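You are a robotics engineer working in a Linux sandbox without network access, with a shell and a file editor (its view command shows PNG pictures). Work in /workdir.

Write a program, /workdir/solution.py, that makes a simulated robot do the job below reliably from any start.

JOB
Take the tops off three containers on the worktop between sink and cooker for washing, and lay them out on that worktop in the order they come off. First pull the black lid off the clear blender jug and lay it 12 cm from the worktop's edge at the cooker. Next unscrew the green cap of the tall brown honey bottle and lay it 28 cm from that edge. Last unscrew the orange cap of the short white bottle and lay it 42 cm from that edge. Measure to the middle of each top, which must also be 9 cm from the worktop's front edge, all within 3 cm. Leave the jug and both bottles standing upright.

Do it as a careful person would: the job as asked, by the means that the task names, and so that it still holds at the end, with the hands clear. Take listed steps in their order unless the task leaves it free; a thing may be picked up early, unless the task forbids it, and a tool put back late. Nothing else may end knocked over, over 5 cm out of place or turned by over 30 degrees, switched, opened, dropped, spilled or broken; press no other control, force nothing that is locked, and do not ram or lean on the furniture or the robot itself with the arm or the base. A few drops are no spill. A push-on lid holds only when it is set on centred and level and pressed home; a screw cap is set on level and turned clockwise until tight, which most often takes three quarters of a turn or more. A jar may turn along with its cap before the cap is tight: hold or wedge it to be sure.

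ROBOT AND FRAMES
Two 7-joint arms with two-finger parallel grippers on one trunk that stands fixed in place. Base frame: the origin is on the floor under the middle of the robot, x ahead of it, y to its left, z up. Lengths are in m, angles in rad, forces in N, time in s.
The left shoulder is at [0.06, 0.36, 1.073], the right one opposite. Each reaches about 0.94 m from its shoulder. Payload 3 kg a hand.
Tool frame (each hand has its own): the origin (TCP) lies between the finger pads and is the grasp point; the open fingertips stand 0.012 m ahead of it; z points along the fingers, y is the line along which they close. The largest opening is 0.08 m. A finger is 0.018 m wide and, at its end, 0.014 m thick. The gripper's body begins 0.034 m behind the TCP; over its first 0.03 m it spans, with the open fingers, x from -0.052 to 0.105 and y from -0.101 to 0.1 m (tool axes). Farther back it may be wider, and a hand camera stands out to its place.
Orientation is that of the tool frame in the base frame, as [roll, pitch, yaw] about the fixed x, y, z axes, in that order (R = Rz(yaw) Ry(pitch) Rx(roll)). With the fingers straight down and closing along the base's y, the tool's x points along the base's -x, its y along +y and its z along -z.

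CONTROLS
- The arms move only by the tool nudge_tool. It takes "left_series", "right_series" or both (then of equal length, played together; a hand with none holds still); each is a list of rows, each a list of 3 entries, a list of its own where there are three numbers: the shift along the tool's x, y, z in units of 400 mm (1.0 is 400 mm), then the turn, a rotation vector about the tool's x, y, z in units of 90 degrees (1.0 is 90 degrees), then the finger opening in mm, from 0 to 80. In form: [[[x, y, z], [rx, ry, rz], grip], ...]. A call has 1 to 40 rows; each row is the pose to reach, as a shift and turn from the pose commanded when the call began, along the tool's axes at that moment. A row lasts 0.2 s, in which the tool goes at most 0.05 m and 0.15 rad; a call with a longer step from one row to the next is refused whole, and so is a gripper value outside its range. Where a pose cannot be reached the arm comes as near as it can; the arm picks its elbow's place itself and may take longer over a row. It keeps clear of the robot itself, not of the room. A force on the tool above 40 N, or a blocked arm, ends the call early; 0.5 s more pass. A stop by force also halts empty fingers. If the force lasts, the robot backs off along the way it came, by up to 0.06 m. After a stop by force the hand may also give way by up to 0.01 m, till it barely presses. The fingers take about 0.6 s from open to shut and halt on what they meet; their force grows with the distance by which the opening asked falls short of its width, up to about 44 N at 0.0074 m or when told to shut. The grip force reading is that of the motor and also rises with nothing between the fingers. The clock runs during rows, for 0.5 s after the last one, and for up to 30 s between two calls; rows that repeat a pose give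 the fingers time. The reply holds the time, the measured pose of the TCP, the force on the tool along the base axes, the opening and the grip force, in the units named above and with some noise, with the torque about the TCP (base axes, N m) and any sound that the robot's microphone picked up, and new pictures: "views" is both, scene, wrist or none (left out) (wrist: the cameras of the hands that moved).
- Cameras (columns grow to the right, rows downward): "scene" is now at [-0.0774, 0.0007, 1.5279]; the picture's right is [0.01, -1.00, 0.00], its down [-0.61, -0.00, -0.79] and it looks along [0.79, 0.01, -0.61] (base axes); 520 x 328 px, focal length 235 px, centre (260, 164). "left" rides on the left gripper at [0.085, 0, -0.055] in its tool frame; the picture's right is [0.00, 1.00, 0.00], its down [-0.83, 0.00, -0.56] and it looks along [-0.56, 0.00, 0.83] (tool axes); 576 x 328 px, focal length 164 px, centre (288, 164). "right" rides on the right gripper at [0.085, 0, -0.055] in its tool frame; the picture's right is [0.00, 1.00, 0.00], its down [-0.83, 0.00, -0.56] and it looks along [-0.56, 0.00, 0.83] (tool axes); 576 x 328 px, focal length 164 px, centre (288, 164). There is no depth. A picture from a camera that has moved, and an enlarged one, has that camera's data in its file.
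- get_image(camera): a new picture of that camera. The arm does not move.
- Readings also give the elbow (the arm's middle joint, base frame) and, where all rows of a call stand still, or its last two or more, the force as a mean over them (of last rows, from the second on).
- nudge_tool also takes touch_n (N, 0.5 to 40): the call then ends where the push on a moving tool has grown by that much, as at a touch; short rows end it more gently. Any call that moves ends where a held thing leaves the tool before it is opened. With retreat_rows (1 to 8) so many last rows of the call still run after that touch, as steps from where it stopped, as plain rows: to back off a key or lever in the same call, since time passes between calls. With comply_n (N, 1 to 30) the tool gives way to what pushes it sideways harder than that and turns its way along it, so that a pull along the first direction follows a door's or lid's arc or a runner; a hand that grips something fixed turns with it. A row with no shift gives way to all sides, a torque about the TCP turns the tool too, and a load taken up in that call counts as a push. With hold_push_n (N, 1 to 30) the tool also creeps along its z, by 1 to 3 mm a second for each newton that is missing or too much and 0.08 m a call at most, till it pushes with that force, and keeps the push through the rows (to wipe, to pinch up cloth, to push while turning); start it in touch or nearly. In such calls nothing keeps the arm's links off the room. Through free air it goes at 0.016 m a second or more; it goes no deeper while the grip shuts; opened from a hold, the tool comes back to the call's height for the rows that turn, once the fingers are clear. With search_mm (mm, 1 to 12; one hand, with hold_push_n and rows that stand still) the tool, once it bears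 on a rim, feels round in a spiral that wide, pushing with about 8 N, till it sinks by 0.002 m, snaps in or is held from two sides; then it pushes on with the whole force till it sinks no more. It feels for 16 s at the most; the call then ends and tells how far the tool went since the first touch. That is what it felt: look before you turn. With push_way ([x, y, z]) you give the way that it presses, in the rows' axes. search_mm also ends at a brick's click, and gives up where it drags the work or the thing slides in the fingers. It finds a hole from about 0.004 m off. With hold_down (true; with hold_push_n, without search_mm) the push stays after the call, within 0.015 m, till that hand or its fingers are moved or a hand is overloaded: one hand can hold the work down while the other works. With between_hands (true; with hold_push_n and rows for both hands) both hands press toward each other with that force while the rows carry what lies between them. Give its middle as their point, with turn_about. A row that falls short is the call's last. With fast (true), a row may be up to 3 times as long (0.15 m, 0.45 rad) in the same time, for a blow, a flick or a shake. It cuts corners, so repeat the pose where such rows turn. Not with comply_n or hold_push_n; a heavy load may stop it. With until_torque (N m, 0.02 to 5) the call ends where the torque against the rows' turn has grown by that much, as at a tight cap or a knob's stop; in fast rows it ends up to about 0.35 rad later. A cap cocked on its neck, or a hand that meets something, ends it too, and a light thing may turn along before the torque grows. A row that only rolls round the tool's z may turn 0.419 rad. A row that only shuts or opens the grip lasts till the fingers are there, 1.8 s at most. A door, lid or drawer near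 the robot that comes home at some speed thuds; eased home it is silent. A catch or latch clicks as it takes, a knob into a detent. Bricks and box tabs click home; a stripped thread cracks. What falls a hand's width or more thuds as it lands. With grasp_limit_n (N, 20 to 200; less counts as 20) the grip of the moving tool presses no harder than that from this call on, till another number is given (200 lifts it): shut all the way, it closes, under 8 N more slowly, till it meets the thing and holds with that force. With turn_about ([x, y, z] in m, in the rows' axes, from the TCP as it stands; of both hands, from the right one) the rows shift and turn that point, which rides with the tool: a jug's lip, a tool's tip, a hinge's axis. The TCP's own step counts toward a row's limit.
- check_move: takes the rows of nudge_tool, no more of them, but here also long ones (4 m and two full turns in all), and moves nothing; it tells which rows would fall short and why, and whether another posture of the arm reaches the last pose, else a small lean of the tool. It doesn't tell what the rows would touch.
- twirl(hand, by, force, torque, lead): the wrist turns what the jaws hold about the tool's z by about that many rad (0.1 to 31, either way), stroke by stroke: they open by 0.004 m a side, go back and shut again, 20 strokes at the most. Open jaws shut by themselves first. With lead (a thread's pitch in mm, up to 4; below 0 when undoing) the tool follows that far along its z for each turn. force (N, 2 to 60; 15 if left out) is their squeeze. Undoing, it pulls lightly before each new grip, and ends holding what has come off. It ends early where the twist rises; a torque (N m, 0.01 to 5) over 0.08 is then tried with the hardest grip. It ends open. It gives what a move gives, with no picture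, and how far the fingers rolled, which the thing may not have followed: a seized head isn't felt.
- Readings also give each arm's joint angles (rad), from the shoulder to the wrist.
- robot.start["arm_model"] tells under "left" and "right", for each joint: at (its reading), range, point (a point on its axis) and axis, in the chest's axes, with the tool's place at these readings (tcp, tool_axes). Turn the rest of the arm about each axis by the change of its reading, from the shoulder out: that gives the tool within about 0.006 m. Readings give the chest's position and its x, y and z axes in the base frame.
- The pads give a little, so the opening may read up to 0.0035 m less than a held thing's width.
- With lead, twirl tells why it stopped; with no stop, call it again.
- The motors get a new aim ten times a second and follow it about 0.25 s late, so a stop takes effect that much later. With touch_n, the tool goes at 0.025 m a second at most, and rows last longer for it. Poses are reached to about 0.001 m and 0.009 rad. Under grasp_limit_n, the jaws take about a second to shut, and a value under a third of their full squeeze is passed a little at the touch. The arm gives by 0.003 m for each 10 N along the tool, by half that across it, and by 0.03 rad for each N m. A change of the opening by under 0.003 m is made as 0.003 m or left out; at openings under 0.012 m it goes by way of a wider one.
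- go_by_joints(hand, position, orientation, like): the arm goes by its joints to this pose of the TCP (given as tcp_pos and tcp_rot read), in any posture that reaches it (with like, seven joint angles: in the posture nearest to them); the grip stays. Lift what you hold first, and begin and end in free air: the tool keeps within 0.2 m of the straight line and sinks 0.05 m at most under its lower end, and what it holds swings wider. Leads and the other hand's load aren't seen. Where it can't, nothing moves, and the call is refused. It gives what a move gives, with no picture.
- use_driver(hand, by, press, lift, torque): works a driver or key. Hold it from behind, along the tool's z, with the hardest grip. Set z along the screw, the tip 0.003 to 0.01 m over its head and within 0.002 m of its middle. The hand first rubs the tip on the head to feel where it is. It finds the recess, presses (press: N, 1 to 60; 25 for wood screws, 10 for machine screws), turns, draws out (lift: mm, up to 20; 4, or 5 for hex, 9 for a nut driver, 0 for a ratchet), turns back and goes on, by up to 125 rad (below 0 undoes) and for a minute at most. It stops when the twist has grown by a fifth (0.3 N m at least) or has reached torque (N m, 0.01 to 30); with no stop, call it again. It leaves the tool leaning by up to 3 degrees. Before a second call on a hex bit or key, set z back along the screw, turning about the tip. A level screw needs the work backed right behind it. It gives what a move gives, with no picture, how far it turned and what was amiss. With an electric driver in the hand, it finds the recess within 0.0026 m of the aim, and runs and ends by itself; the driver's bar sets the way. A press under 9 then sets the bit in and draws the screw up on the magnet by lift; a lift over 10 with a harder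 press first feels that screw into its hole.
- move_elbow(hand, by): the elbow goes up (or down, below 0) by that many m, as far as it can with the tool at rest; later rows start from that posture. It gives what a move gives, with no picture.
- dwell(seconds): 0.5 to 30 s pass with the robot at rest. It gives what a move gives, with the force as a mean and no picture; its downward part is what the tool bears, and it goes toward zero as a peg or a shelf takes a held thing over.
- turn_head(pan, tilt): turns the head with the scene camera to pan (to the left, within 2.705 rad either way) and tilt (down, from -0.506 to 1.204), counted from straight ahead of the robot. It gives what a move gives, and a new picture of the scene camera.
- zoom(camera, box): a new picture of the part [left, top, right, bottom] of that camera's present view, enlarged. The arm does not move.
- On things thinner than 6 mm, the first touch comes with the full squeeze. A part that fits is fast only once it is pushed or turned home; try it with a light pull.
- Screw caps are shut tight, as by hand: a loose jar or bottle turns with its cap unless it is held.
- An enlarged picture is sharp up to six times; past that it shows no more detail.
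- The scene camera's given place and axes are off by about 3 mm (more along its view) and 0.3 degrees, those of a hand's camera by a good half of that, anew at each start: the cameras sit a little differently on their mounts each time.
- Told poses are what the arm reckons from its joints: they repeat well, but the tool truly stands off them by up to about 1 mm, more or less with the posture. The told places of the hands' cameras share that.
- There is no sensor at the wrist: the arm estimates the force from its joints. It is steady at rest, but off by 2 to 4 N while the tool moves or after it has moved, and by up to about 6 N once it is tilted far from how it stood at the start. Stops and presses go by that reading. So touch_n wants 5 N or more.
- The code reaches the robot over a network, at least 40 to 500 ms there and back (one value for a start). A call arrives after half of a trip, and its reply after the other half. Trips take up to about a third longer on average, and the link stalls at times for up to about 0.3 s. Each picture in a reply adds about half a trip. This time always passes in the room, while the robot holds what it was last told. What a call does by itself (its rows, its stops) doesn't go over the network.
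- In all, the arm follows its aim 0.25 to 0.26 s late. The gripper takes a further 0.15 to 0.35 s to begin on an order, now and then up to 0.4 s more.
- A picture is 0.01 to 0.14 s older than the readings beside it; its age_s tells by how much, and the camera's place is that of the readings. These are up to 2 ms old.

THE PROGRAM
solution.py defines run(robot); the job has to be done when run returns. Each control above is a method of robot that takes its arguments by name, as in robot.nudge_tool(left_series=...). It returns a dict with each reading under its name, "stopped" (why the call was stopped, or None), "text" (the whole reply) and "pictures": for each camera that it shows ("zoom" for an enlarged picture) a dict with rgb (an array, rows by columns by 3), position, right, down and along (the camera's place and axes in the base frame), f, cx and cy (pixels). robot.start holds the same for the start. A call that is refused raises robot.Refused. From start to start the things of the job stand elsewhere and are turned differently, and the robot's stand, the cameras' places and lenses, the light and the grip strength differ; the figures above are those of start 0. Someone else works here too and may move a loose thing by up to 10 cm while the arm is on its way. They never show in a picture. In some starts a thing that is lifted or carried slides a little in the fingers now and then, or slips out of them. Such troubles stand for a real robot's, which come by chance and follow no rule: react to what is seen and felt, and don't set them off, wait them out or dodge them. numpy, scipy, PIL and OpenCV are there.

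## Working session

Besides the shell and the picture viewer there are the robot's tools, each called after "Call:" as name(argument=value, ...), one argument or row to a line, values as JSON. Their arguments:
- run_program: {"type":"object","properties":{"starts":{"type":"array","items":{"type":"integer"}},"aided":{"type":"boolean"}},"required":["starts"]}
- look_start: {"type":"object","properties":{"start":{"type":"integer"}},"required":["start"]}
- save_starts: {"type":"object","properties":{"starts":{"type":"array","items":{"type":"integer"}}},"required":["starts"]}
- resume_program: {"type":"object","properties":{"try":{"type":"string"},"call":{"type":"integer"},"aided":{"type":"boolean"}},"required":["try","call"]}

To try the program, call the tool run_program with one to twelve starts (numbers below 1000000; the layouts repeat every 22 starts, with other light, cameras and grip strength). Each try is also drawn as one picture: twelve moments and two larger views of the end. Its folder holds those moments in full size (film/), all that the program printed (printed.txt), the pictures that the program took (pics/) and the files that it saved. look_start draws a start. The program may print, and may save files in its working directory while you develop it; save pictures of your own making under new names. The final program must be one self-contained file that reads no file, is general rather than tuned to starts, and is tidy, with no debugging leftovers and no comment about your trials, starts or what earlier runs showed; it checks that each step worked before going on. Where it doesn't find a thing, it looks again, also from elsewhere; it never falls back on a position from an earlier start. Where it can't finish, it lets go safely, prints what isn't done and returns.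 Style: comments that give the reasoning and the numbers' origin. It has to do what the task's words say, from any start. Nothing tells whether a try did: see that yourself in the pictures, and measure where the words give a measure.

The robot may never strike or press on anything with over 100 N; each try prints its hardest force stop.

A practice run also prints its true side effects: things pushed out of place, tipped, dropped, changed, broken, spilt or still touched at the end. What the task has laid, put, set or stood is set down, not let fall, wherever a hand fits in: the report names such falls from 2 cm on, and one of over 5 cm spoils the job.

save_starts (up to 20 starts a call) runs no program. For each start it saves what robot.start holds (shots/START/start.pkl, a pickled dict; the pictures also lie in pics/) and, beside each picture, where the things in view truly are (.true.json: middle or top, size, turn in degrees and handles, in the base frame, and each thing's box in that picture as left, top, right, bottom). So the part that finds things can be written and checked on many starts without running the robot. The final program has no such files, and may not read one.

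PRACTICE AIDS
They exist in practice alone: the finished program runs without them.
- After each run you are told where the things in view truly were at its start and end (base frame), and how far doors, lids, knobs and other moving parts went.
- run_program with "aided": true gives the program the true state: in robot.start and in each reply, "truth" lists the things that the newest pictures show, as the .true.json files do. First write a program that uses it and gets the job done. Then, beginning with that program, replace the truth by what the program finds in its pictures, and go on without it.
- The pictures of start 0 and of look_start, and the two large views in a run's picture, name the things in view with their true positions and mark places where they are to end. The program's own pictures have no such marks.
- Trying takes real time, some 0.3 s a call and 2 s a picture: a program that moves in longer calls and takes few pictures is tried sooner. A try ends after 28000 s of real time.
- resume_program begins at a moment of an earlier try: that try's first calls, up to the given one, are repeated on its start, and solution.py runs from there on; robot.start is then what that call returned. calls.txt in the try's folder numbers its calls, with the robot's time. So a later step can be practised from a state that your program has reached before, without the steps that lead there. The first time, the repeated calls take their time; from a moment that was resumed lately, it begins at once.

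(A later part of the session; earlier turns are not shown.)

View /workdir/dev/m0.png

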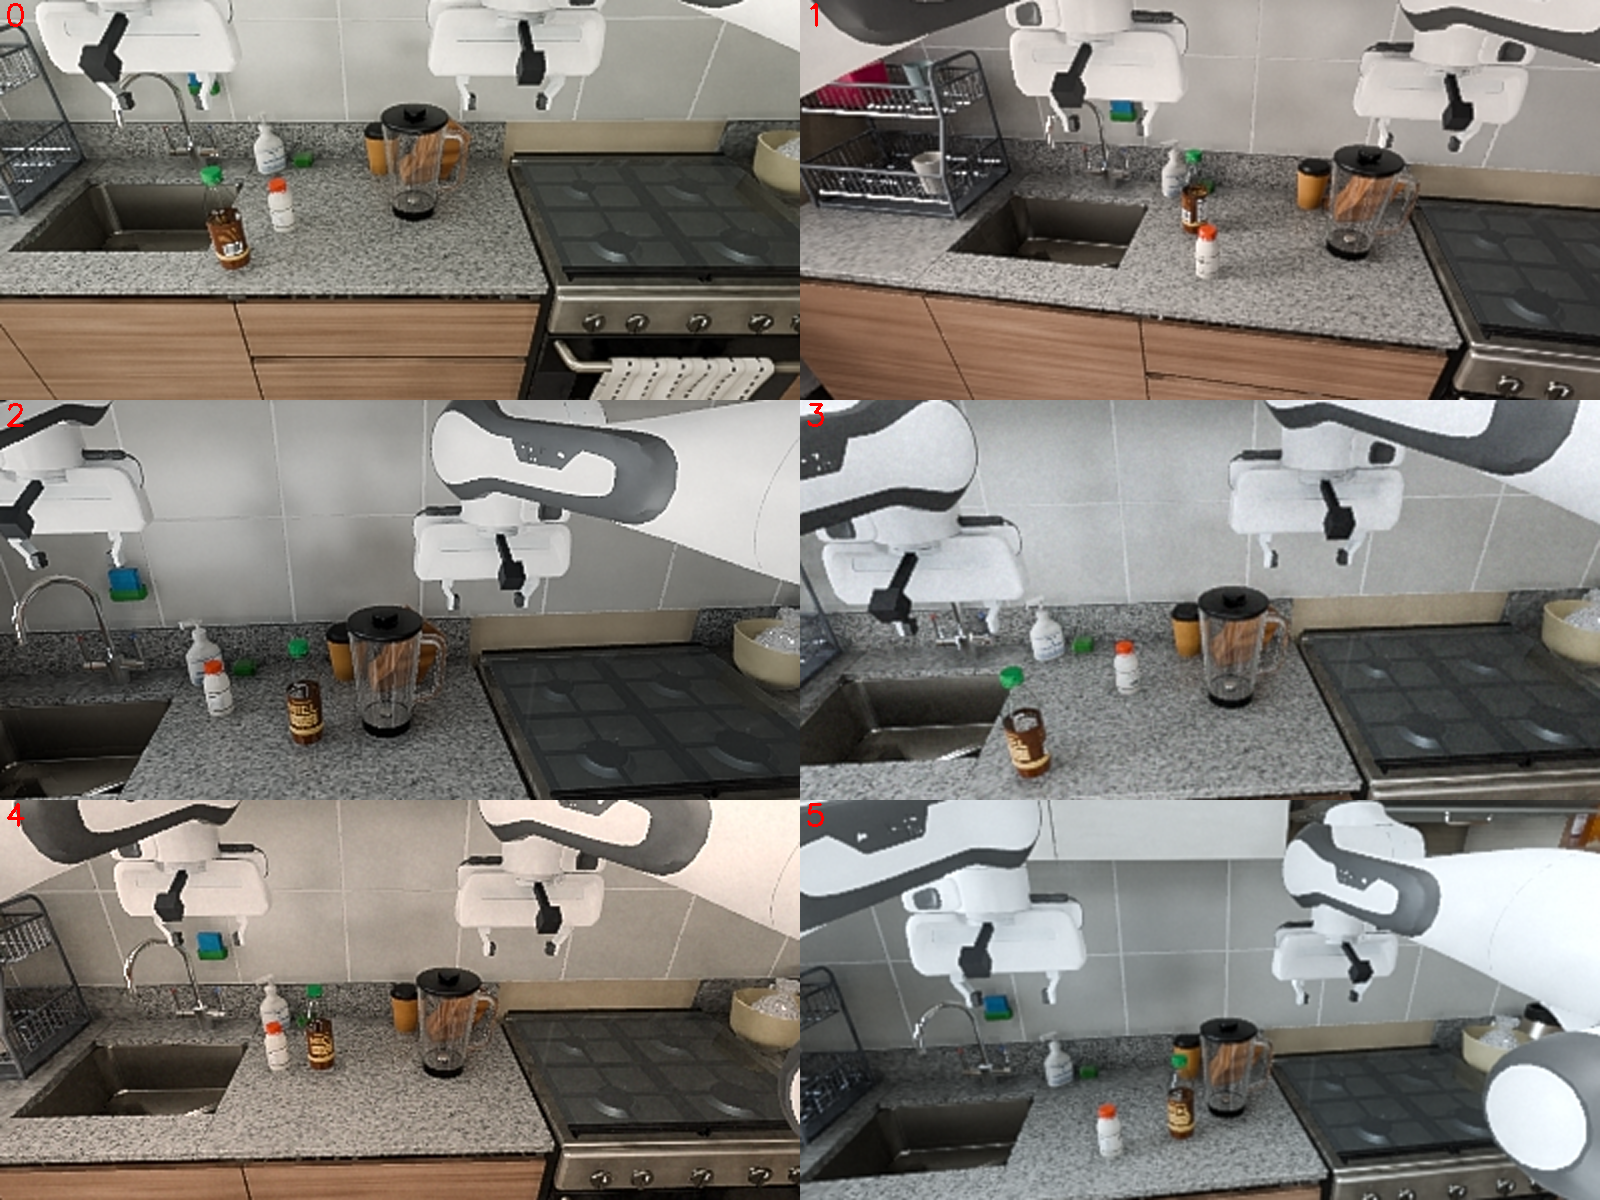

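View /workdir/dev/m1.png

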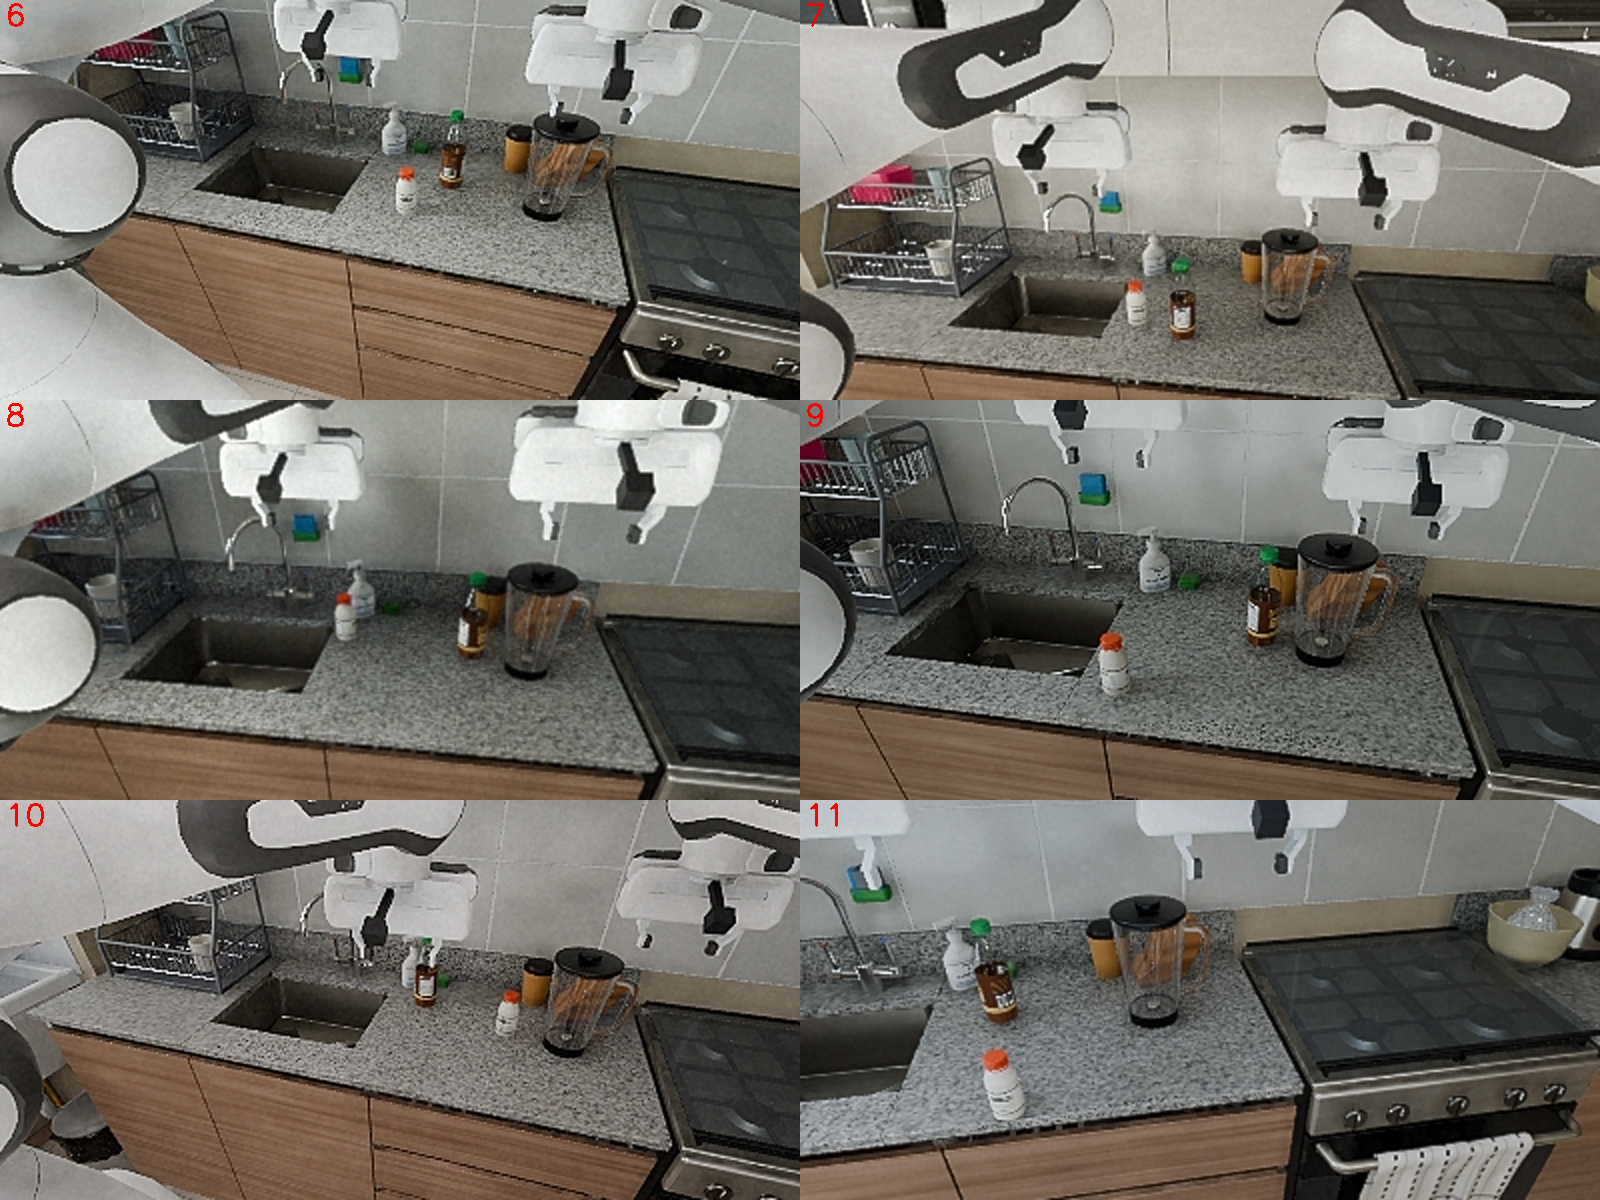

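```bash
cd /workdir; cat > solution.py <<'E'
import numpy as np, os, sys
def proj(p, X):
    d=np.array(X)-p['position']
    z=d@p['along']
    return p['cx']+p['f']*(d@p['right'])/z, p['cy']+p['f']*(d@p['down'])/z
def run(robot):
    print(os.getcwd(), os.listdir('.'), os.path.exists('/workdir/dev'), sys.version)
    print([m for m in dir(robot) if not m.startswith('_')])
    T={t['name']:t for t in robot.start['truth']}
    p=robot.start['pictures']['scene']
    for n,c,w in [('blender lid',None,25),('blender lid',-0.12,60),('honey bottle',0,45),('sweetener bottle',0,30)]:
        X=np.array(T[n]['centre']); X[2]+=c or 0
        u,v=proj(p,X)
        r=robot.zoom(camera='scene',box=[u-w*1.2,v-w*0.9,u+w*1.2,v+w*0.9])
        z=r['pictures']['zoom']
        print({k:(v if k!='rgb' else v.shape) for k,v in z.items()}, r['clock'] if 'clock' in r else None)
    print(r['text'])
    print(r.keys())
    r=robot.zoom(camera='scene',box=[130,60,390,230])
    z=r['pictures']['zoom']
    print({k:(v if k!='rgb' else v.shape) for k,v in z.items()}, r['clock'] if 'clock' in r else None)
    r=robot.check_move(right_series=[[[-0.9,0,0.3],[0,0,0],80]])
    print(r)
E
```

```text
(no output)
```

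Call:
run_program(
  starts=[2],
  aided=true,
)

```text
start 2: the program ran to its end; ended at 1 s after 6 calls; force stops 0; side effects: none; picture: runs/003_start2/film.png
truly, at the start (base frame, m): blender lid middle [0.8, -0.052, 1.14], turned -105.0 degrees; sink worktop top [0.73, 0.07, 0.9], turned -90.0 degrees; honey bottle middle [0.768, 0.111, 1.006], turned -94.0 degrees; honey bottle cap middle [0.768, 0.111, 1.108], turned -94.0 degrees; sweetener bottle middle [0.878, 0.308, 0.958], turned 35.0 degrees; sweetener bottle cap middle [0.878, 0.308, 1.011], turned 35.0 degrees; blender jug middle [0.8, -0.079, 1.015], turned -90.0 degrees
truly, at the end (base frame, m): blender lid middle [0.8, -0.052, 1.14], turned -105.0 degrees; sink worktop top [0.73, 0.07, 0.9], turned -90.0 degrees; honey bottle middle [0.768, 0.111, 1.006], turned -94.0 degrees; honey bottle cap middle [0.768, 0.111, 1.108], turned -94.0 degrees; sweetener bottle middle [0.878, 0.308, 0.958], turned 35.0 degrees; sweetener bottle cap middle [0.878, 0.308, 1.011], turned 35.0 degrees; blender jug middle [0.8, -0.079, 1.015], turned -90.0 degrees
,  0.    ]), 'down': array([-0.4671,  0.04  , -0.8833]), 'along': array([ 0.8801, -0.0753, -0.4688]), 'f': 766.9, 'cx': 282.8, 'cy': 124.5, 'age_s': 0.037, 'rgb': (328, 520, 3)} None
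{'position': array([-0.0731, -0.0078,  1.5429]), 'right': array([-0.0852, -0.9964,  0.    ]), 'down': array([-0.4671,  0.04  , -0.8833]), 'along': array([ 0.8801, -0.0753, -0.4688]), 'f': 1022.5, 'cx': 457.6, 'cy': 74.5, 'age_s': 0.05, 'rgb': (328, 520, 3)} None
{'position': array([-0.0731, -0.0078,  1.5429]), 'right': array([-0.0852, -0.9964,  0.    ]), 'down': array([-0.4671,  0.04  , -0.8833]), 'along': array([ 0.8801, -0.0753, -0.4688]), 'f': 1533.8, 'cx': 818.2, 'cy': 44.3, 'age_s': 0.043, 'rgb': (328, 520, 3)} None
6.07 times; it has an f, cx and cy of its own
dict_keys(['stopped', 'text', '6.07 times; it has an f, cx and cy of its own', 'truth', 'pictures'])
{'position': array([-0.0731, -0.0077,  1.5429]), 'right': array([-0.0852, -0.9964,  0.    ]), 'down': array([-0.4671,  0.04  , -0.8833]), 'along': array([ 0.8801, -0.0753, -0.4688]), 'f': 487.2, 'cx': 260.0, 'cy': 200.7, 'age_s': 0.046, 'rgb': (328, 520, 3)} None
{'stopped': None, 'text': 'right hand would fall short: row 1 (row 1: the arm is stretched; short by 0.167 m and 0.0 rad; no clear posture reaches the last pose from here)', 'right hand would fall short': 'row 1 (row 1: the arm is stretched; short by 0.167 m and 0.0 rad; no clear posture reaches the last pose from here)', 'truth': [{'name': 'blender lid', 'centre': [0.8, -0.052, 1.14], 'size': [0.148, 0.148, 0.037], 'yaw': -105.0, 'tilt': 0, 'foot_top_z': [1.121, 1.158], 'handles': [[0.8, -0.052, 1.151]]}, {'name': 'sink worktop', 'top': [0.73, 0.07, 0.9], 'size': [0.64, 0.36], 'yaw': -90.0}, {'name': 'honey bottle', 'centre': [0.768, 0.111, 1.006], 'size': [0.066, 0.066, 0.213], 'yaw': -94.0, 'tilt': 0, 'foot_top_z': [0.9, 1.113]}, {'name': 'honey bottle cap', 'centre': [0.768, 0.111, 1.108], 'size': [0.036, 0.036, 0.016], 'yaw': -94.0, 'tilt': 0, 'foot_top_z':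 [1.1, 1.116]}, {'name': 'sweetener bottle', 'centre': [0.878, 0.308, 0.958], 'size': [0.052, 0.052, 0.116], 'yaw': 35.0, 'tilt': 0, 'foot_top_z': [0.9, 1.016]}, {'name': 'sweetener bottle cap', 'centre': [0.878, 0.308, 1.011], 'size': [0.036, 0.036, 0.016], 'yaw': 35.0, 'tilt': 0, 'foot_top_z': [1.003, 1.019]}, {'name': 'blender jug', 'centre': [0.8, -0.079, 1.015], 'size': [0.196, 0.138, 0.23], 'yaw': -90.0, 'tilt': 0, 'foot_top_z': [0.9, 1.13], 'handles': [[0.8, -0.163, 1.035]]}], 'pictures': {}}
```

```bash
cd /workdir; ls -R runs/003_start2; head -c 900 runs/003_start2/printed.txt; cat runs/003_start2/calls.txt; python3 -c "
import cv2,glob,numpy as np
f=sorted(glob.glob('runs/003_start2/pics/*zoom*.png'))[:4]
ims=[cv2.resize(cv2.imread(x),None,fx=1.5,fy=1.5) for x in f]
cv2.imwrite('dev/v.png',np.vstack([np.hstack(ims[:2]),np.hstack(ims[2:])]))
"
```

```text
runs/003_start2:
calls.txt
film
film.png
pics
printed.txt
solution.py

runs/003_start2/film:
00_0s.png
01_0s.png
02_0s.png
03_0s.png
04_0s.png
05_0s.png
06_1s.png
07_1s.png
08_1s.png
09_1s.png
10_1s.png
11_1s.png

runs/003_start2/pics:
000_left.json
000_left.png
000_right.json
000_right.png
000_scene.json
000_scene.png
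001_zoom.json
001_zoom.png
002_zoom.json
002_zoom.png
003_zoom.json
003_zoom.png
004_zoom.json
004_zoom.png
005_zoom.json
005_zoom.png
/workdir/runs/003_start2 ['.link', 'solution.py', 'printed.txt', 'pics'] True 3.13.15 (main, Aug  5 2026, 12:25:43) [GCC 15.3.0]
['Refused', 'start']
{'position': array([-0.0731, -0.0078,  1.5429]), 'right': array([-0.0853, -0.9964,  0.    ]), 'down': array([-0.4671,  0.04  , -0.8833]), 'along': array([ 0.8801, -0.0753, -0.4688]), 'f': 1840.6, 'cx': 318.3, 'cy': 266.8, 'age_s': 0.057, 'rgb': (328, 520, 3)} None
{'position': array([-0.0731, -0.0078,  1.5429]), 'right': array([-0.0852, -0.9964,  0.    ]), 'down': array([-0.4671,  0.04  , -0.8833]), 'along': array([ 0.8801, -0.0753, -0.4688]), 'f': 766.9, 'cx': 282.8, 'cy': 124.5, 'age_s': 0.037, 'rgb': (328, 520, 3)} None
{'position': array([-0.0731, -0.0078,  1.5429]), 'right': array([-0.0852, -0.9964,  0.    ]), 'down': array([-0.4671,  0.04  , -0.8833]), 'along': array([ 0.8801, -0.0753, -0.4688]), 'f': 1022.5, 'cx': 457.6, 'cy': 74.5, 1 0.1 s zoom
2 0.3 s zoom
3 0.5 s zoom
4 0.6 s zoom
5 0.8 s zoom
6 0.9 s check_move
```

View /workdir/dev/v.png

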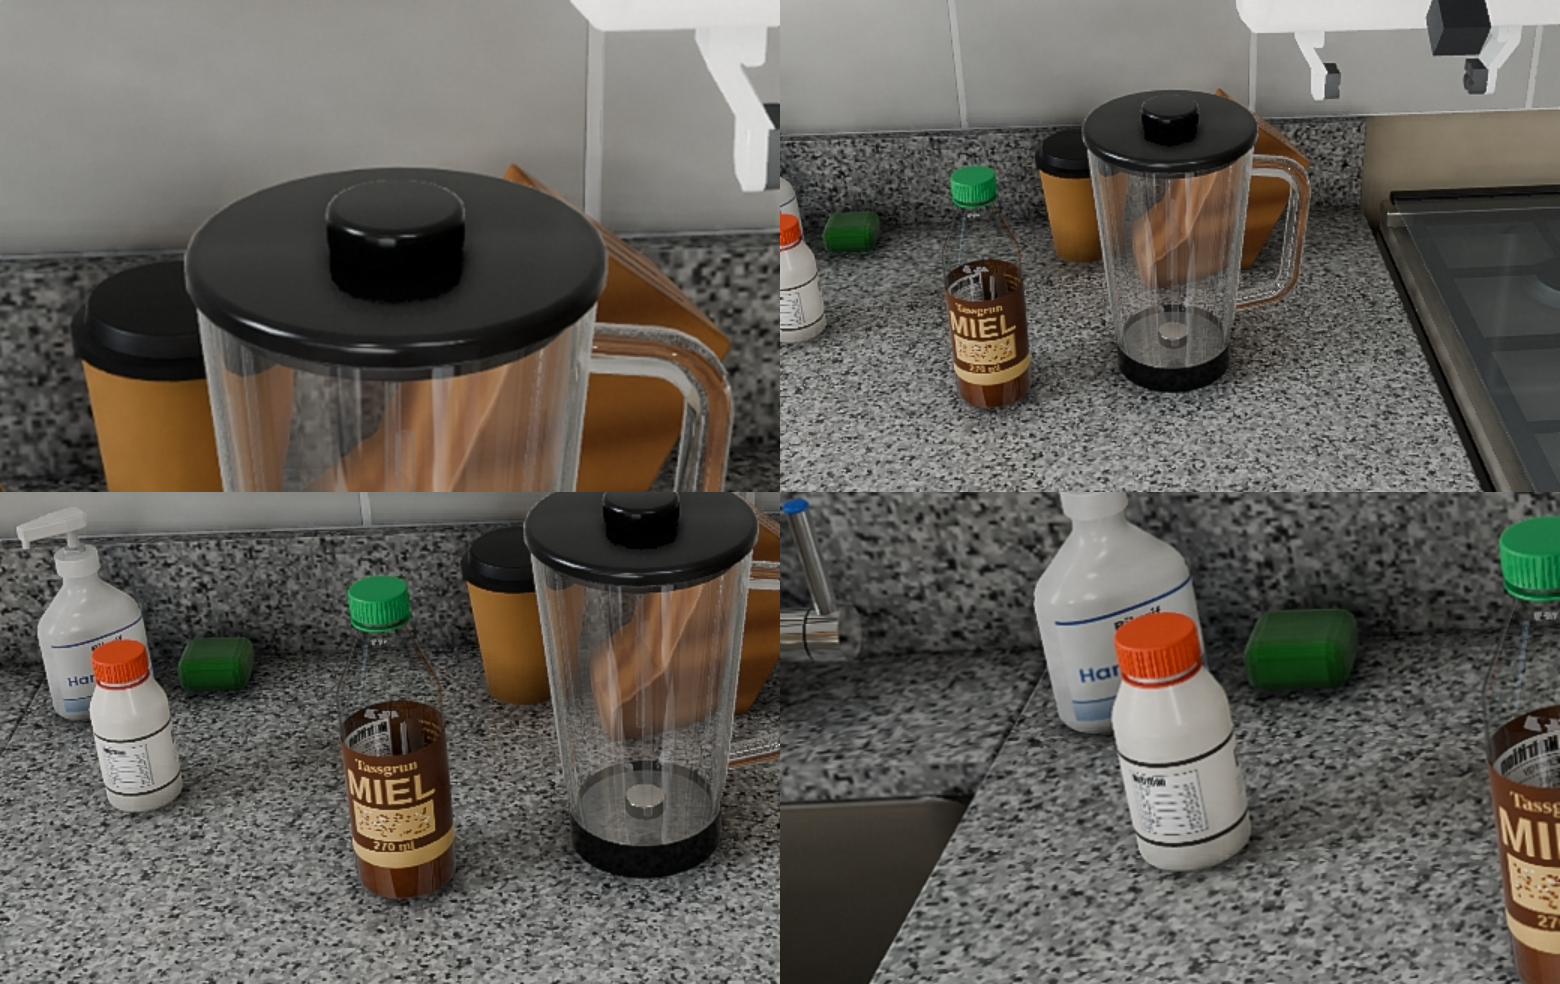

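```bash
cd /workdir; cat > dev/base.py <<'E'
import numpy as np
from scipy.spatial.transform import Rotation as Rot
def rpy(r): return Rot.from_euler('xyz', r).as_matrix()
def to_rpy(R): return Rot.from_matrix(R).as_euler('xyz')
def rv(v): return Rot.from_rotvec(v).as_matrix()
def logR(R): return Rot.from_matrix(R).as_rotvec()
def proj(p, X):
    d=np.array(X)-p['position']
    z=d@p['along']
    return np.array([p['cx']+p['f']*(d@p['right'])/z, p['cy']+p['f']*(d@p['down'])/z])
def tool(yaw,pitch,cam_up=True):
    """fingers point along azimuth yaw, pitch below horizontal"""
    z=np.array([np.cos(yaw)*np.cos(pitch),np.sin(yaw)*np.cos(pitch),-np.sin(pitch)])
    x=np.array([np.cos(yaw)*np.sin(pitch),np.sin(yaw)*np.sin(pitch),np.cos(pitch)])*(1 if cam_up else -1)
    return np.column_stack([x,np.cross(z,x),z])
class Kin:
    def __init__(s,start,hand):
        m=start['arm_model'][hand]
        A=np.array(start['chest axes']).T; c=np.array(start['chest position'])
        s.q0=np.array(m['at']); s.lim=np.array(m['range'])
        s.P=np.array(m['point'])@A.T+c; s.W=np.array(m['axis'])@A.T; s.W/=np.linalg.norm(s.W,axis=1)[:,None]
        s.t=A@np.array(m['tcp'])+c; s.R=Rot.from_matrix(A@np.array(m['tool_axes']).T).as_matrix()
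    def fk(s,q):
        R=np.eye(3); t=np.zeros(3); P=[];W=[]
        for i in range(7):
            P.append(R@s.P[i]+t); W.append(R@s.W[i])
            Ri=rv(s.W[i]*(q[i]-s.q0[i])); t=t+R@(s.P[i]-Ri@s.P[i]); R=R@Ri
        return R@s.t+t,R@s.R,np.array(P),np.array(W)
    def ik(s,p,R,q,it=100):
        q=np.array(q,float)
        for _ in range(it):
            t,Rq,P,W=s.fk(q)
            e=np.r_[p-t,0.3*logR(R@Rq.T)]
            if np.linalg.norm(e)<1e-4: return q
            J=np.vstack([np.cross(W,t-P).T,0.3*W.T])
            dq=J.T@np.linalg.solve(J@J.T+1e-4*np.eye(6),e)
            q=np.clip(q+dq*min(1,0.4/np.abs(dq).max()),s.lim[:,0]+0.03,s.lim[:,1]-0.03)
        return None
class Bot:
    def __init__(s,robot):
        s.r=robot; s.last=dict(robot.start); s.cmd={}; s.grip={}
        for h in('left','right'):
            s.sync(h); s.grip[h]=min(80,round(s.last[h+'_gripper_width']*1000))
    def pose(s,h): return np.array(s.last[h+'_tcp_pos']),rpy(s.last[h+'_tcp_rot'])
    def sync(s,h): s.cmd[h]=s.pose(h)
    def call(s,name,**k):
        r=getattr(s.r,name)(**k); s.last.update(r); return r
    def show(s,h,tag=''):
        L=s.last
        print(f"[{tag}] t={L['clock']} {h} p={L[h+'_tcp_pos']} r={L[h+'_tcp_rot']} F={L[h+'_ft_force']} M={L[h+'_moment']} w={L[h+'_gripper_width']} gf={L[h+'_grasp_force']} q={L[h+'_joint angles']} stop={L['stopped']}")
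    def move(s,h,p=None,R=None,grip=None,step=0.03,astep=0.12,hold=0,**k):
        p0,R0=s.cmd[h]; p=p0 if p is None else np.array(p,float); R=R0 if R is None else R
        if grip is not None: s.grip[h]=grip
        w=logR(R0.T@R); n=max(1,int(np.ceil(max(np.linalg.norm(p-p0)/step,np.linalg.norm(w)/astep))))
        P=[(p0+(p-p0)*i/n,R0@rv(w*i/n)) for i in range(1,n+1)]+[(p,R)]*hold
        while P:
            c,P=P[:40],P[40:]; p0,R0=s.cmd[h]
            rows=[[(R0.T@(a-p0)/0.4).tolist(),(logR(R0.T@b)/(np.pi/2)).tolist(),s.grip[h]] for a,b in c]
            r=s.call('nudge_tool',**{h+'_series':rows},**k)
            s.cmd[h]=c[-1]
            if r['stopped']: s.sync(h); break
        return r
    def joints(s,h,p,R,like=None):
        k={} if like is None else {'like':[float(x) for x in like]}
        r=s.call('go_by_joints',hand=h,position=[float(x) for x in p],orientation=to_rpy(R).tolist(),**k); s.sync(h); return r
    def zoom(s,X,half,cam='scene'):
        p=s.call('get_image',camera=cam)['pictures'][cam] if cam not in s.last.get('pictures',{}) else s.last['pictures'][cam]
        u,v=proj(p,X); H,W=p['rgb'].shape[:2]
        w=half*p['f']/((np.array(X)-p['position'])@p['along'])
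        return s.r.zoom(camera=cam,box=[max(0,u-w*W/H),max(0,v-w),min(W,u+w*W/H),min(H,v+w)])['pictures']['zoom']
def extra(r):
    return [l for l in r['text'].split('\n') if not l.startswith(('left_','right_','chest','head','clock'))]
E
cat > solution.py <<'E'
import sys; sys.path.insert(0,'/workdir/dev')
from base import *
import pickle
def run(robot):
    b=Bot(robot)
    out=[]
    r=b.move('left',[0.4,0.5,1.3]); b.show('left'); print(extra(r), r.keys())
    b.call('turn_head',pan=0,tilt=0.35)
    for yaw in (0,-np.pi/2,np.pi/2, np.pi):
        for k in range(1):
            r=b.move('right',[0.45,0.0,1.40],tool(yaw if yaw!=np.pi/2 else 0,np.pi/2,False)) if yaw!=np.pi else None
        if yaw==np.pi/2: r=b.move('right',None,tool(yaw,np.pi/2,False))
        if yaw==np.pi: r=b.move('right',None,tool(yaw-0.01,np.pi/2,False))
        b.show('right'); print(extra(r))
        z=b.zoom([0.45,0,1.53],0.17)
        out.append((z,b.pose('right'),b.last['right_joint angles']))
    pickle.dump(out,open('hand.pkl','wb'))
E
```

```text
(no output)
```

Call:
run_program(
  starts=[0],
)

```text
start 0: the program ran to its end; ended at 22 s after 15 calls; force stops 0; side effects: none; picture: runs/004_start0/film.png
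truly, at the start (base frame, m): blender lid middle [0.9, -0.024, 1.14], turned -105.0 degrees; sink worktop top [0.83, 0.07, 0.9], turned -90.0 degrees; honey bottle middle [0.699, 0.356, 1.006], turned 164.0 degrees; honey bottle cap middle [0.699, 0.356, 1.108], turned 164.0 degrees; sweetener bottle middle [0.827, 0.277, 0.958], turned 19.0 degrees; sweetener bottle cap middle [0.827, 0.277, 1.011], turned 19.0 degrees
truly, at the end (base frame, m): blender lid middle [0.9, -0.024, 1.14], turned -105.0 degrees; sink worktop top [0.83, 0.07, 0.9], turned -90.0 degrees; honey bottle middle [0.699, 0.356, 1.006], turned 164.0 degrees; honey bottle cap middle [0.699, 0.356, 1.108], turned 164.0 degrees; sweetener bottle middle [0.827, 0.277, 0.958], turned 19.0 degrees; sweetener bottle cap middle [0.827, 0.277, 1.011], turned 19.0 degrees
[] t=2.2 left p=[0.3992, 0.5, 1.2999] r=[-3.14, 0.002, 3.138] F=[-0.1, -0.9, -0.5] M=[0.02, 0.09, 0.01] w=0.08 gf=0.1 q=[-0.021, -0.574, -0.248, 2.016, -0.133, 1.682, -0.248] stop=None
["left joints allow a turn about the tool's z of: [5.061, -2.618]"] dict_keys(['stopped', 'text', 'clock', 'left_tcp_pos', 'left_tcp_rot', 'left_ft_force', 'left_moment', 'left_gripper_width', 'left_grasp_force', 'left_joint angles', 'left_elbow', 'right_tcp_pos', 'right_tcp_rot', 'right_ft_force', 'right_moment', 'right_gripper_width', 'right_grasp_force', 'right_joint angles', 'right_elbow', "left joints allow a turn about the tool's z of", 'chest position', 'chest axes', 'head pan, tilt', 'pictures'])
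[] t=5.3 right p=[0.4496, 0.0001, 1.4006] r=[-3.142, 0.002, 3.14] F=[0.1, 0.2, -0.9] M=[-0.15, 0.02, -0.06] w=0.08 gf=0.1 q=[0.532, 0.147, 0.258, 1.002, -0.044, 1.997, 0.771] stop=None
["right joints allow a turn about the tool's z of: [1.222, -4.363]"]
[] t=10.5 right p=[0.4506, -0.0008, 1.4] r=[3.141, 0.004, 1.569] F=[-0.4, 1.2, -0.6] M=[-0.27, -0.15, -0.08] w=0.08 gf=0.0 q=[1.702, 0.398, -1.442, 0.979, 0.449, 2.065, 2.068] stop=None
["right joints allow a turn about the tool's z of: [0.175, -5.76]"]
[] t=18.3 right p=[0.4497, 0.0005, 1.3995] r=[3.138, 0.002, -1.564] F=[-0.1, 0.8, -2.1] M=[-0.11, -0.15, -0.01] w=0.08 gf=0.0 q=[1.496, 0.216, -0.956, 1.002, 0.199, 2.007, -0.944] stop=None
["right joints allow a turn about the tool's z of: [3.142, -2.618]"]
[] t=22.1 right p=[0.4497, 0.0001, 1.4] r=[3.142, 0.0, -0.007] F=[-1.1, 0.1, -0.9] M=[-0.14, -0.1, -0.02] w=0.08 gf=0.1 q=[1.325, 0.178, -0.714, 1.004, 0.127, 2.0, -2.463] stop=None
["right joints allow a turn about the tool's z of: [4.712, -1.222]"]
```

```bash
cd /workdir; cat > dev/t1.py <<'E'
import sys; sys.path.insert(0,'/workdir/dev')
from base import *
import pickle,cv2
out=pickle.load(open('runs/004_start0/hand.pkl','rb'))
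st=pickle.load(open('shots/0/start.pkl','rb')); K=Kin(st,'right')
ims=[]
for z,(p,R),q in out:
    print(K.fk(q)[0]-p)
    im=cv2.resize(z['rgb'][:,100:420,::-1],None,fx=2.2,fy=2.2,interpolation=cv2.INTER_CUBIC)
    ax=R[:,0] if abs(R[1,0])>0.5 else R[:,1]
    for a in np.arange(-0.1,0.11,0.02):
        for c in np.arange(-0.22,0.03,0.02):
            u,v=proj(z,p+ax*a+R[:,2]*c)
            cv2.circle(im,(int((u-100)*2.2),int(v*2.2)),3 if abs(a)<1e-6 or abs(c)<1e-6 else 2,(0,0,255) if a>-1e-6 else (255,0,0),-1)
    ims.append(im)
cv2.imwrite('dev/v.png',np.vstack([np.hstack(ims[:2]),np.hstack(ims[2:])]))
E
python3 dev/t1.py
```

```text
[ 0.00015748 -0.00043283  0.00024891]
[ 0.00015803 -0.00025721  0.00015287]
[-1.79408127e-04  2.74989084e-05  4.15603289e-04]
[ 2.50123015e-04 -4.16724858e-04  1.11322789e-05]
```

View /workdir/dev/v.png

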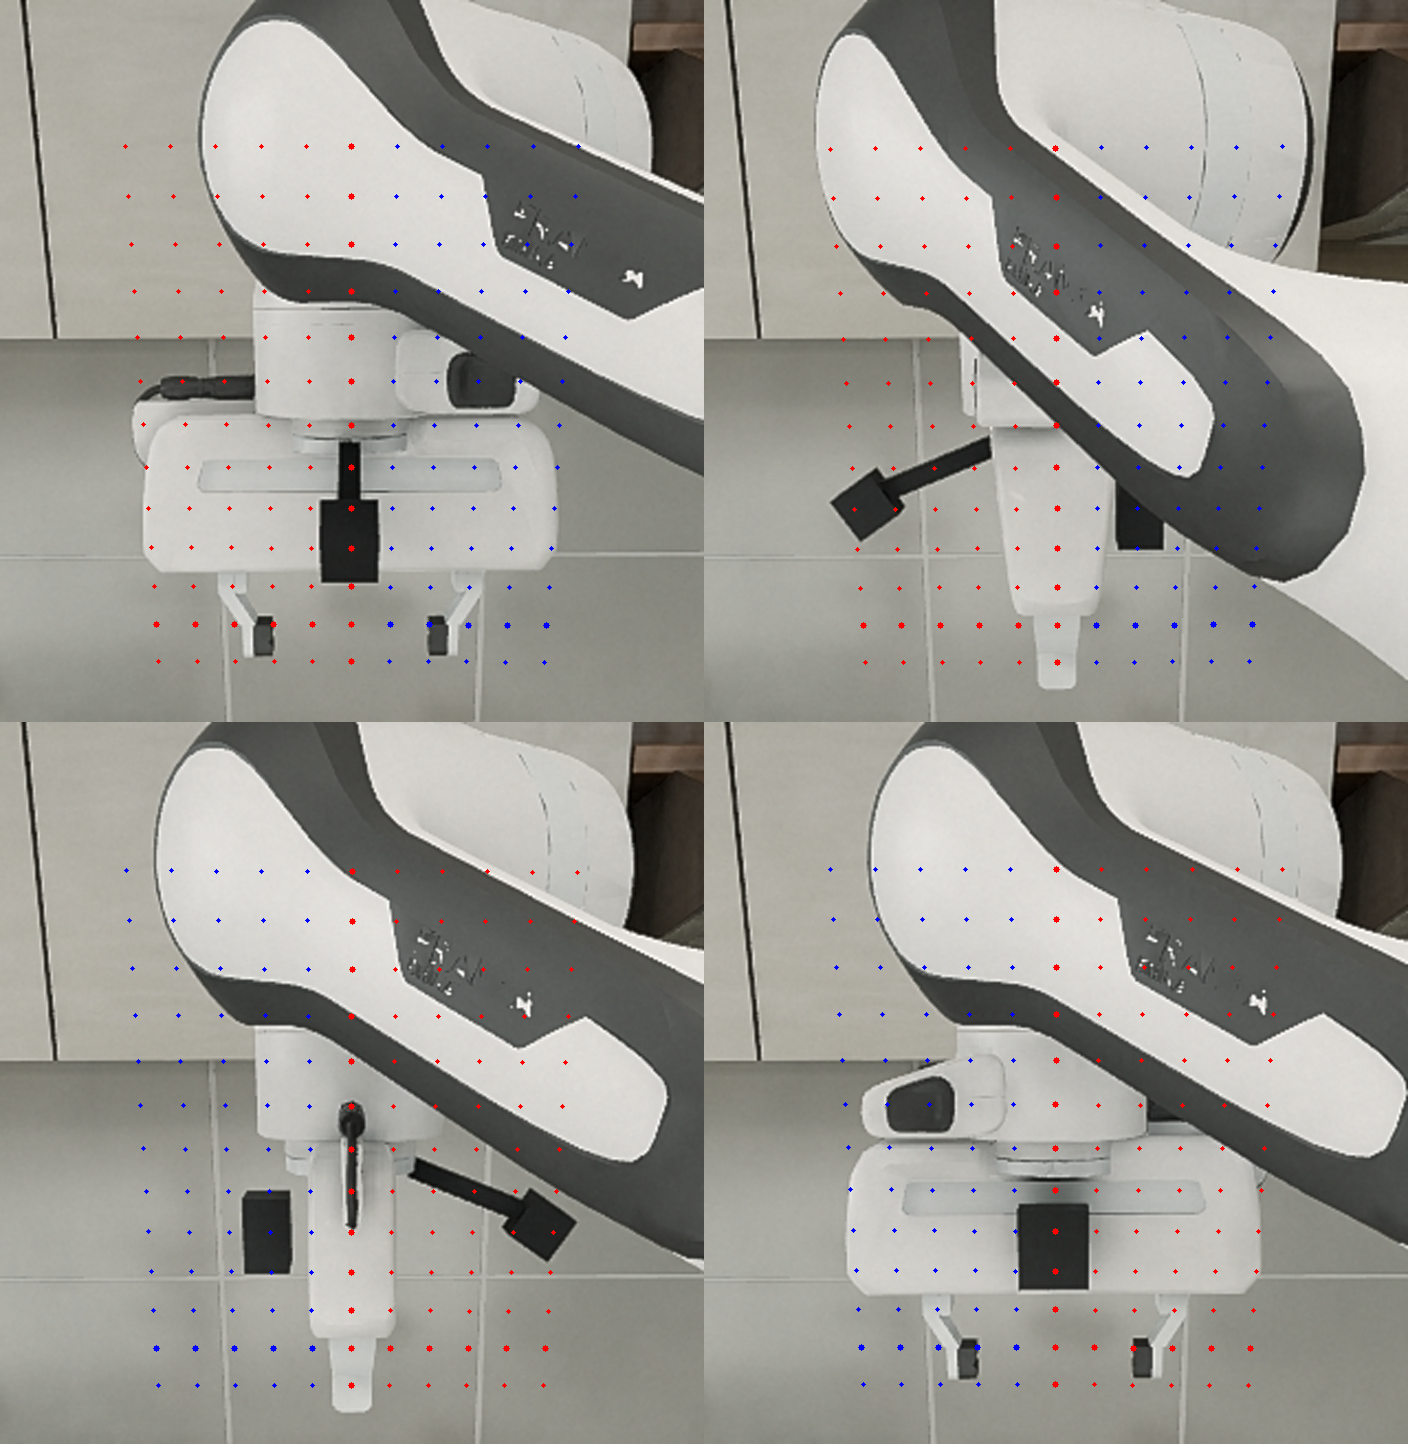

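```bash
cd /workdir; cat > solution.py <<'E'
import sys; sys.path.insert(0,'/workdir/dev')
from base import *
def tr(r,*names):
    for t in r.get('truth',[]):
        if any(n in t['name'] for n in names): print('    ',t['name'],t['centre'],t['yaw'],t['tilt'])
def run(robot):
    b=Bot(robot)
    T={t['name']:t for t in robot.start['truth']}
    lid=np.array(T['blender lid']['centre']); lid[2]=1.153
    yaw=np.arctan2(lid[1]+0.36,lid[0]-0.06)
    R=tool(yaw,np.radians(55))
    K=Kin(robot.start,'right')
    p=lid-R[:,2]*0.15
    q=K.ik(p,R,[0.3,0.3,0,1.2,0,1,-3.0]); print(q)
    r=b.joints('right',p,R,q); b.show('right'); print(extra(r))
    r=b.move('right',lid-R[:,2]*0.06,views='wrist'); b.show('right')
    r=b.move('right',lid,step=0.01,views='wrist'); b.show('right'); print(extra(r))
    r=b.move('right',grip=0,hold=2); b.show('right'); print(extra(r))
    for i in range(12):
        r=b.move('right',lid+[0,0,0.003*(i+1)],hold=2); b.show('right'); print(extra(r))
    r=b.call('get_image',camera='scene'); tr(r,'blender')
    b.zoom(lid-[0,0,0.1],0.2)
E
```

```text
(no output)
```

Call:
run_program(
  starts=[2],
  aided=true,
)

```text
start 2: the program ran to its end; ended at 26 s after 18 calls; force stops 0; side effects: blender lid is still touched; picture: runs/005_start2/film.png
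truly, at the start (base frame, m): blender lid middle [0.8, -0.052, 1.14], turned -105.0 degrees; sink worktop top [0.73, 0.07, 0.9], turned -90.0 degrees; honey bottle middle [0.768, 0.111, 1.006], turned -94.0 degrees; honey bottle cap middle [0.768, 0.111, 1.108], turned -94.0 degrees; sweetener bottle middle [0.878, 0.308, 0.958], turned 35.0 degrees; sweetener bottle cap middle [0.878, 0.308, 1.011], turned 35.0 degrees; blender jug middle [0.8, -0.079, 1.015], turned -90.0 degrees
truly, at the end (base frame, m): blender lid middle [0.802, -0.051, 1.171], turned -105.0 degrees; sink worktop top [0.73, 0.07, 0.9], turned -90.0 degrees; honey bottle middle [0.768, 0.111, 1.006], turned -94.0 degrees; honey bottle cap middle [0.768, 0.111, 1.108], turned -94.0 degrees; sweetener bottle middle [0.878, 0.308, 0.958], turned 35.0 degrees; sweetener bottle cap middle [0.878, 0.308, 1.011], turned 35.0 degrees; blender jug middle [0.8, -0.079, 1.015], turned -90.0 degrees; travel cup lid middle [1.01, 0.033, 1.014], turned -90.0 degrees; wooden block middle [0.986, -0.107, 0.987], turned -75.0 degrees; travel cup middle [1.01, 0.033, 0.954], turned -90.0 degrees
truly, parts that move: cutlery drawer slides from 0 (shut) to 390 (open) mm: 0 at the start, 0 to 0 on the way, 0 at the end
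out the tool's z of: [5.585, -0.698]"]
[] t=15.4 right p=[0.7996, -0.0523, 1.1651] r=[-3.138, -0.614, 0.389] F=[0.4, -0.5, -2.0] M=[-0.04, -0.12, -0.08] w=0.0465 gf=49.6 q=[0.328, 0.478, 0.084, 1.388, -0.059, 0.665, -3.105] stop=None
["right joints allow a turn about the tool's z of: [5.585, -0.698]"]
[] t=16.6 right p=[0.7998, -0.0522, 1.1676] r=[-3.138, -0.614, 0.389] F=[0.9, -0.6, -2.6] M=[0.04, -0.1, -0.12] w=0.0465 gf=48.9 q=[0.328, 0.478, 0.086, 1.381, -0.059, 0.67, -3.105] stop=None
["right joints allow a turn about the tool's z of: [5.585, -0.698]"]
[] t=17.9 right p=[0.7991, -0.0526, 1.1712] r=[-3.138, -0.614, 0.389] F=[0.0, -0.7, -1.8] M=[-0.04, -0.14, -0.1] w=0.0465 gf=49.0 q=[0.326, 0.475, 0.086, 1.377, -0.059, 0.677, -3.107] stop=None
["right joints allow a turn about the tool's z of: [5.585, -0.698]"]
[] t=19.1 right p=[0.7993, -0.0526, 1.1738] r=[-3.138, -0.614, 0.389] F=[-0.6, -0.1, -1.9] M=[-0.07, -0.24, -0.14] w=0.0465 gf=49.5 q=[0.326, 0.475, 0.086, 1.37, -0.059, 0.684, -3.107] stop=None
["right joints allow a turn about the tool's z of: [5.585, -0.698]"]
[] t=20.3 right p=[0.7992, -0.0526, 1.1766] r=[-3.138, -0.614, 0.389] F=[0.1, -1.2, -2.6] M=[0.07, -0.26, 0.01] w=0.0465 gf=48.5 q=[0.326, 0.475, 0.087, 1.365, -0.059, 0.691, -3.107] stop=None
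["right joints allow a turn about the tool's z of: [5.585, -0.698]"]
[] t=21.5 right p=[0.7985, -0.0523, 1.1805] r=[-3.138, -0.614, 0.389] F=[0.3, -0.2, -3.0] M=[0.04, -0.25, -0.15] w=0.0465 gf=49.2 q=[0.326, 0.471, 0.087, 1.36, -0.059, 0.698, -3.105] stop=None
["right joints allow a turn about the tool's z of: [5.585, -0.698]"]
[] t=22.7 right p=[0.7985, -0.0526, 1.1831] r=[-3.138, -0.614, 0.389] F=[0.9, -0.6, -1.0] M=[-0.03, -0.08, -0.12] w=0.0465 gf=48.8 q=[0.326, 0.471, 0.089, 1.354, -0.059, 0.705, -3.105] stop=None
["right joints allow a turn about the tool's z of: [5.585, -0.698]"]
[] t=24.0 right p=[0.7988, -0.0526, 1.1857] r=[-3.138, -0.614, 0.389] F=[0.1, -0.6, -2.7] M=[0.1, -0.21, -0.11] w=0.0465 gf=48.8 q=[0.326, 0.471, 0.089, 1.347, -0.061, 0.712, -3.105] stop=None
["right joints allow a turn about the tool's z of: [5.585, -0.524]"]
[] t=25.2 right p=[0.7988, -0.0523, 1.1886] r=[-3.138, -0.614, 0.389] F=[0.3, -0.6, -3.1] M=[-0.03, -0.15, -0.05] w=0.0465 gf=48.9 q=[0.326, 0.471, 0.089, 1.339, -0.061, 0.721, -3.107] stop=None
["right joints allow a turn about the tool's z of: [5.585, -0.524]"]
     blender lid [0.802, -0.051, 1.171] -105.0 0
     blender jug [0.8, -0.079, 1.015] -90.0 0
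```

```bash
cd /workdir; grep -v "joints allow" runs/005_start2/printed.txt | head -10 | cut -c1-230; grep -c . runs/005_start2/printed.txt; grep -v "^\[\]" runs/005_start2/printed.txt | grep -v '^\["right joints allow[^"]*"\]$'; ls runs/005_start2/pics;  python3 -c "
import cv2,glob,numpy as np
f=sorted(glob.glob('runs/005_start2/pics/00[1-9]*.png'))
ims=[cv2.resize(cv2.imread(x),(576,328)) for x in f]
cv2.imwrite('dev/v.png',np.vstack([np.hstack(ims[:2]),np.hstack(ims[2:4])]))
"
```

```text
[ 0.34549707  0.16289919  0.05385222  1.55977526 -0.01307714  0.80822707
 -3.13411986]
[] t=5.5 right p=[0.7211, -0.0848, 1.2757] r=[-3.138, -0.613, 0.391] F=[-0.7, -1.1, 0.2] M=[-0.02, -0.13, 0.07] w=0.0801 gf=0.0 q=[0.326, 0.164, 0.073, 1.56, -0.016, 0.805, -3.129] stop=None
[]
[] t=6.7 right p=[0.7671, -0.0659, 1.2031] r=[-3.138, -0.613, 0.391] F=[-0.4, 0.9, 0.0] M=[-0.13, -0.22, -0.09] w=0.0801 gf=0.2 q=[0.326, 0.34, 0.08, 1.499, -0.038, 0.691, -3.119] stop=None
[] t=8.8 right p=[0.7985, -0.0532, 1.1571] r=[3.142, -0.616, 0.393] F=[-1.8, -1.9, 6.8] M=[-0.21, -0.21, 0.13] w=0.0801 gf=0.0 q=[0.33, 0.475, 0.08, 1.414, -0.059, 0.637, -3.107] stop=None
[] t=10.4 right p=[0.7986, -0.0527, 1.1573] r=[-3.138, -0.619, 0.389] F=[-0.2, -1.7, 7.4] M=[0.12, -0.04, 0.12] w=0.0465 gf=48.6 q=[0.33, 0.476, 0.082, 1.412, -0.059, 0.635, -3.105] stop=None
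[] t=11.7 right p=[0.7989, -0.0526, 1.1573] r=[-3.138, -0.618, 0.389] F=[0.7, -1.5, 3.0] M=[0.06, -0.12, 0.13] w=0.0465 gf=49.0 q=[0.328, 0.478, 0.082, 1.408, -0.059, 0.639, -3.105] stop=None
[] t=12.8 right p=[0.7992, -0.0522, 1.1584] r=[-3.138, -0.614, 0.389] F=[0.6, -2.0, -1.2] M=[0.08, -0.01, 0.15] w=0.0465 gf=49.0 q=[0.33, 0.48, 0.082, 1.403, -0.059, 0.648, -3.105] stop=None
[] t=14.1 right p=[0.7995, -0.0525, 1.1617] r=[-3.138, -0.614, 0.389] F=[-0.1, -0.2, -2.0] M=[0.0, -0.17, -0.11] w=0.0465 gf=48.4 q=[0.328, 0.478, 0.084, 1.396, -0.059, 0.654, -3.105] stop=None
35
[ 0.34549707  0.16289919  0.05385222  1.55977526 -0.01307714  0.80822707
 -3.13411986]
     blender lid [0.802, -0.051, 1.171] -105.0 0
     blender jug [0.8, -0.079, 1.015] -90.0 0
000_left.json
000_left.png
000_right.json
000_right.png
000_scene.json
000_scene.png
003_right.json
003_right.png
004_right.json
004_right.png
021_scene.json
021_scene.png
022_zoom.json
022_zoom.pngTraceback (most recent call last):
  File "<string>", line 5, in <module>
    cv2.imwrite('dev/v.png',np.vstack([np.hstack(ims[:2]),np.hstack(ims[2:4])]))
                                                          ~~~~~~~~~^^^^^^^^^^
    return _nx.concatenate(arrs, 1, dtype=dtype, casting=casting)
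           ~~~~~~~~~~~~~~~^^^^^^^^^^^^^^^^^^^^^^^^^^^^^^^^^^^^^^^
ValueError: need at least one array to concatenate
```

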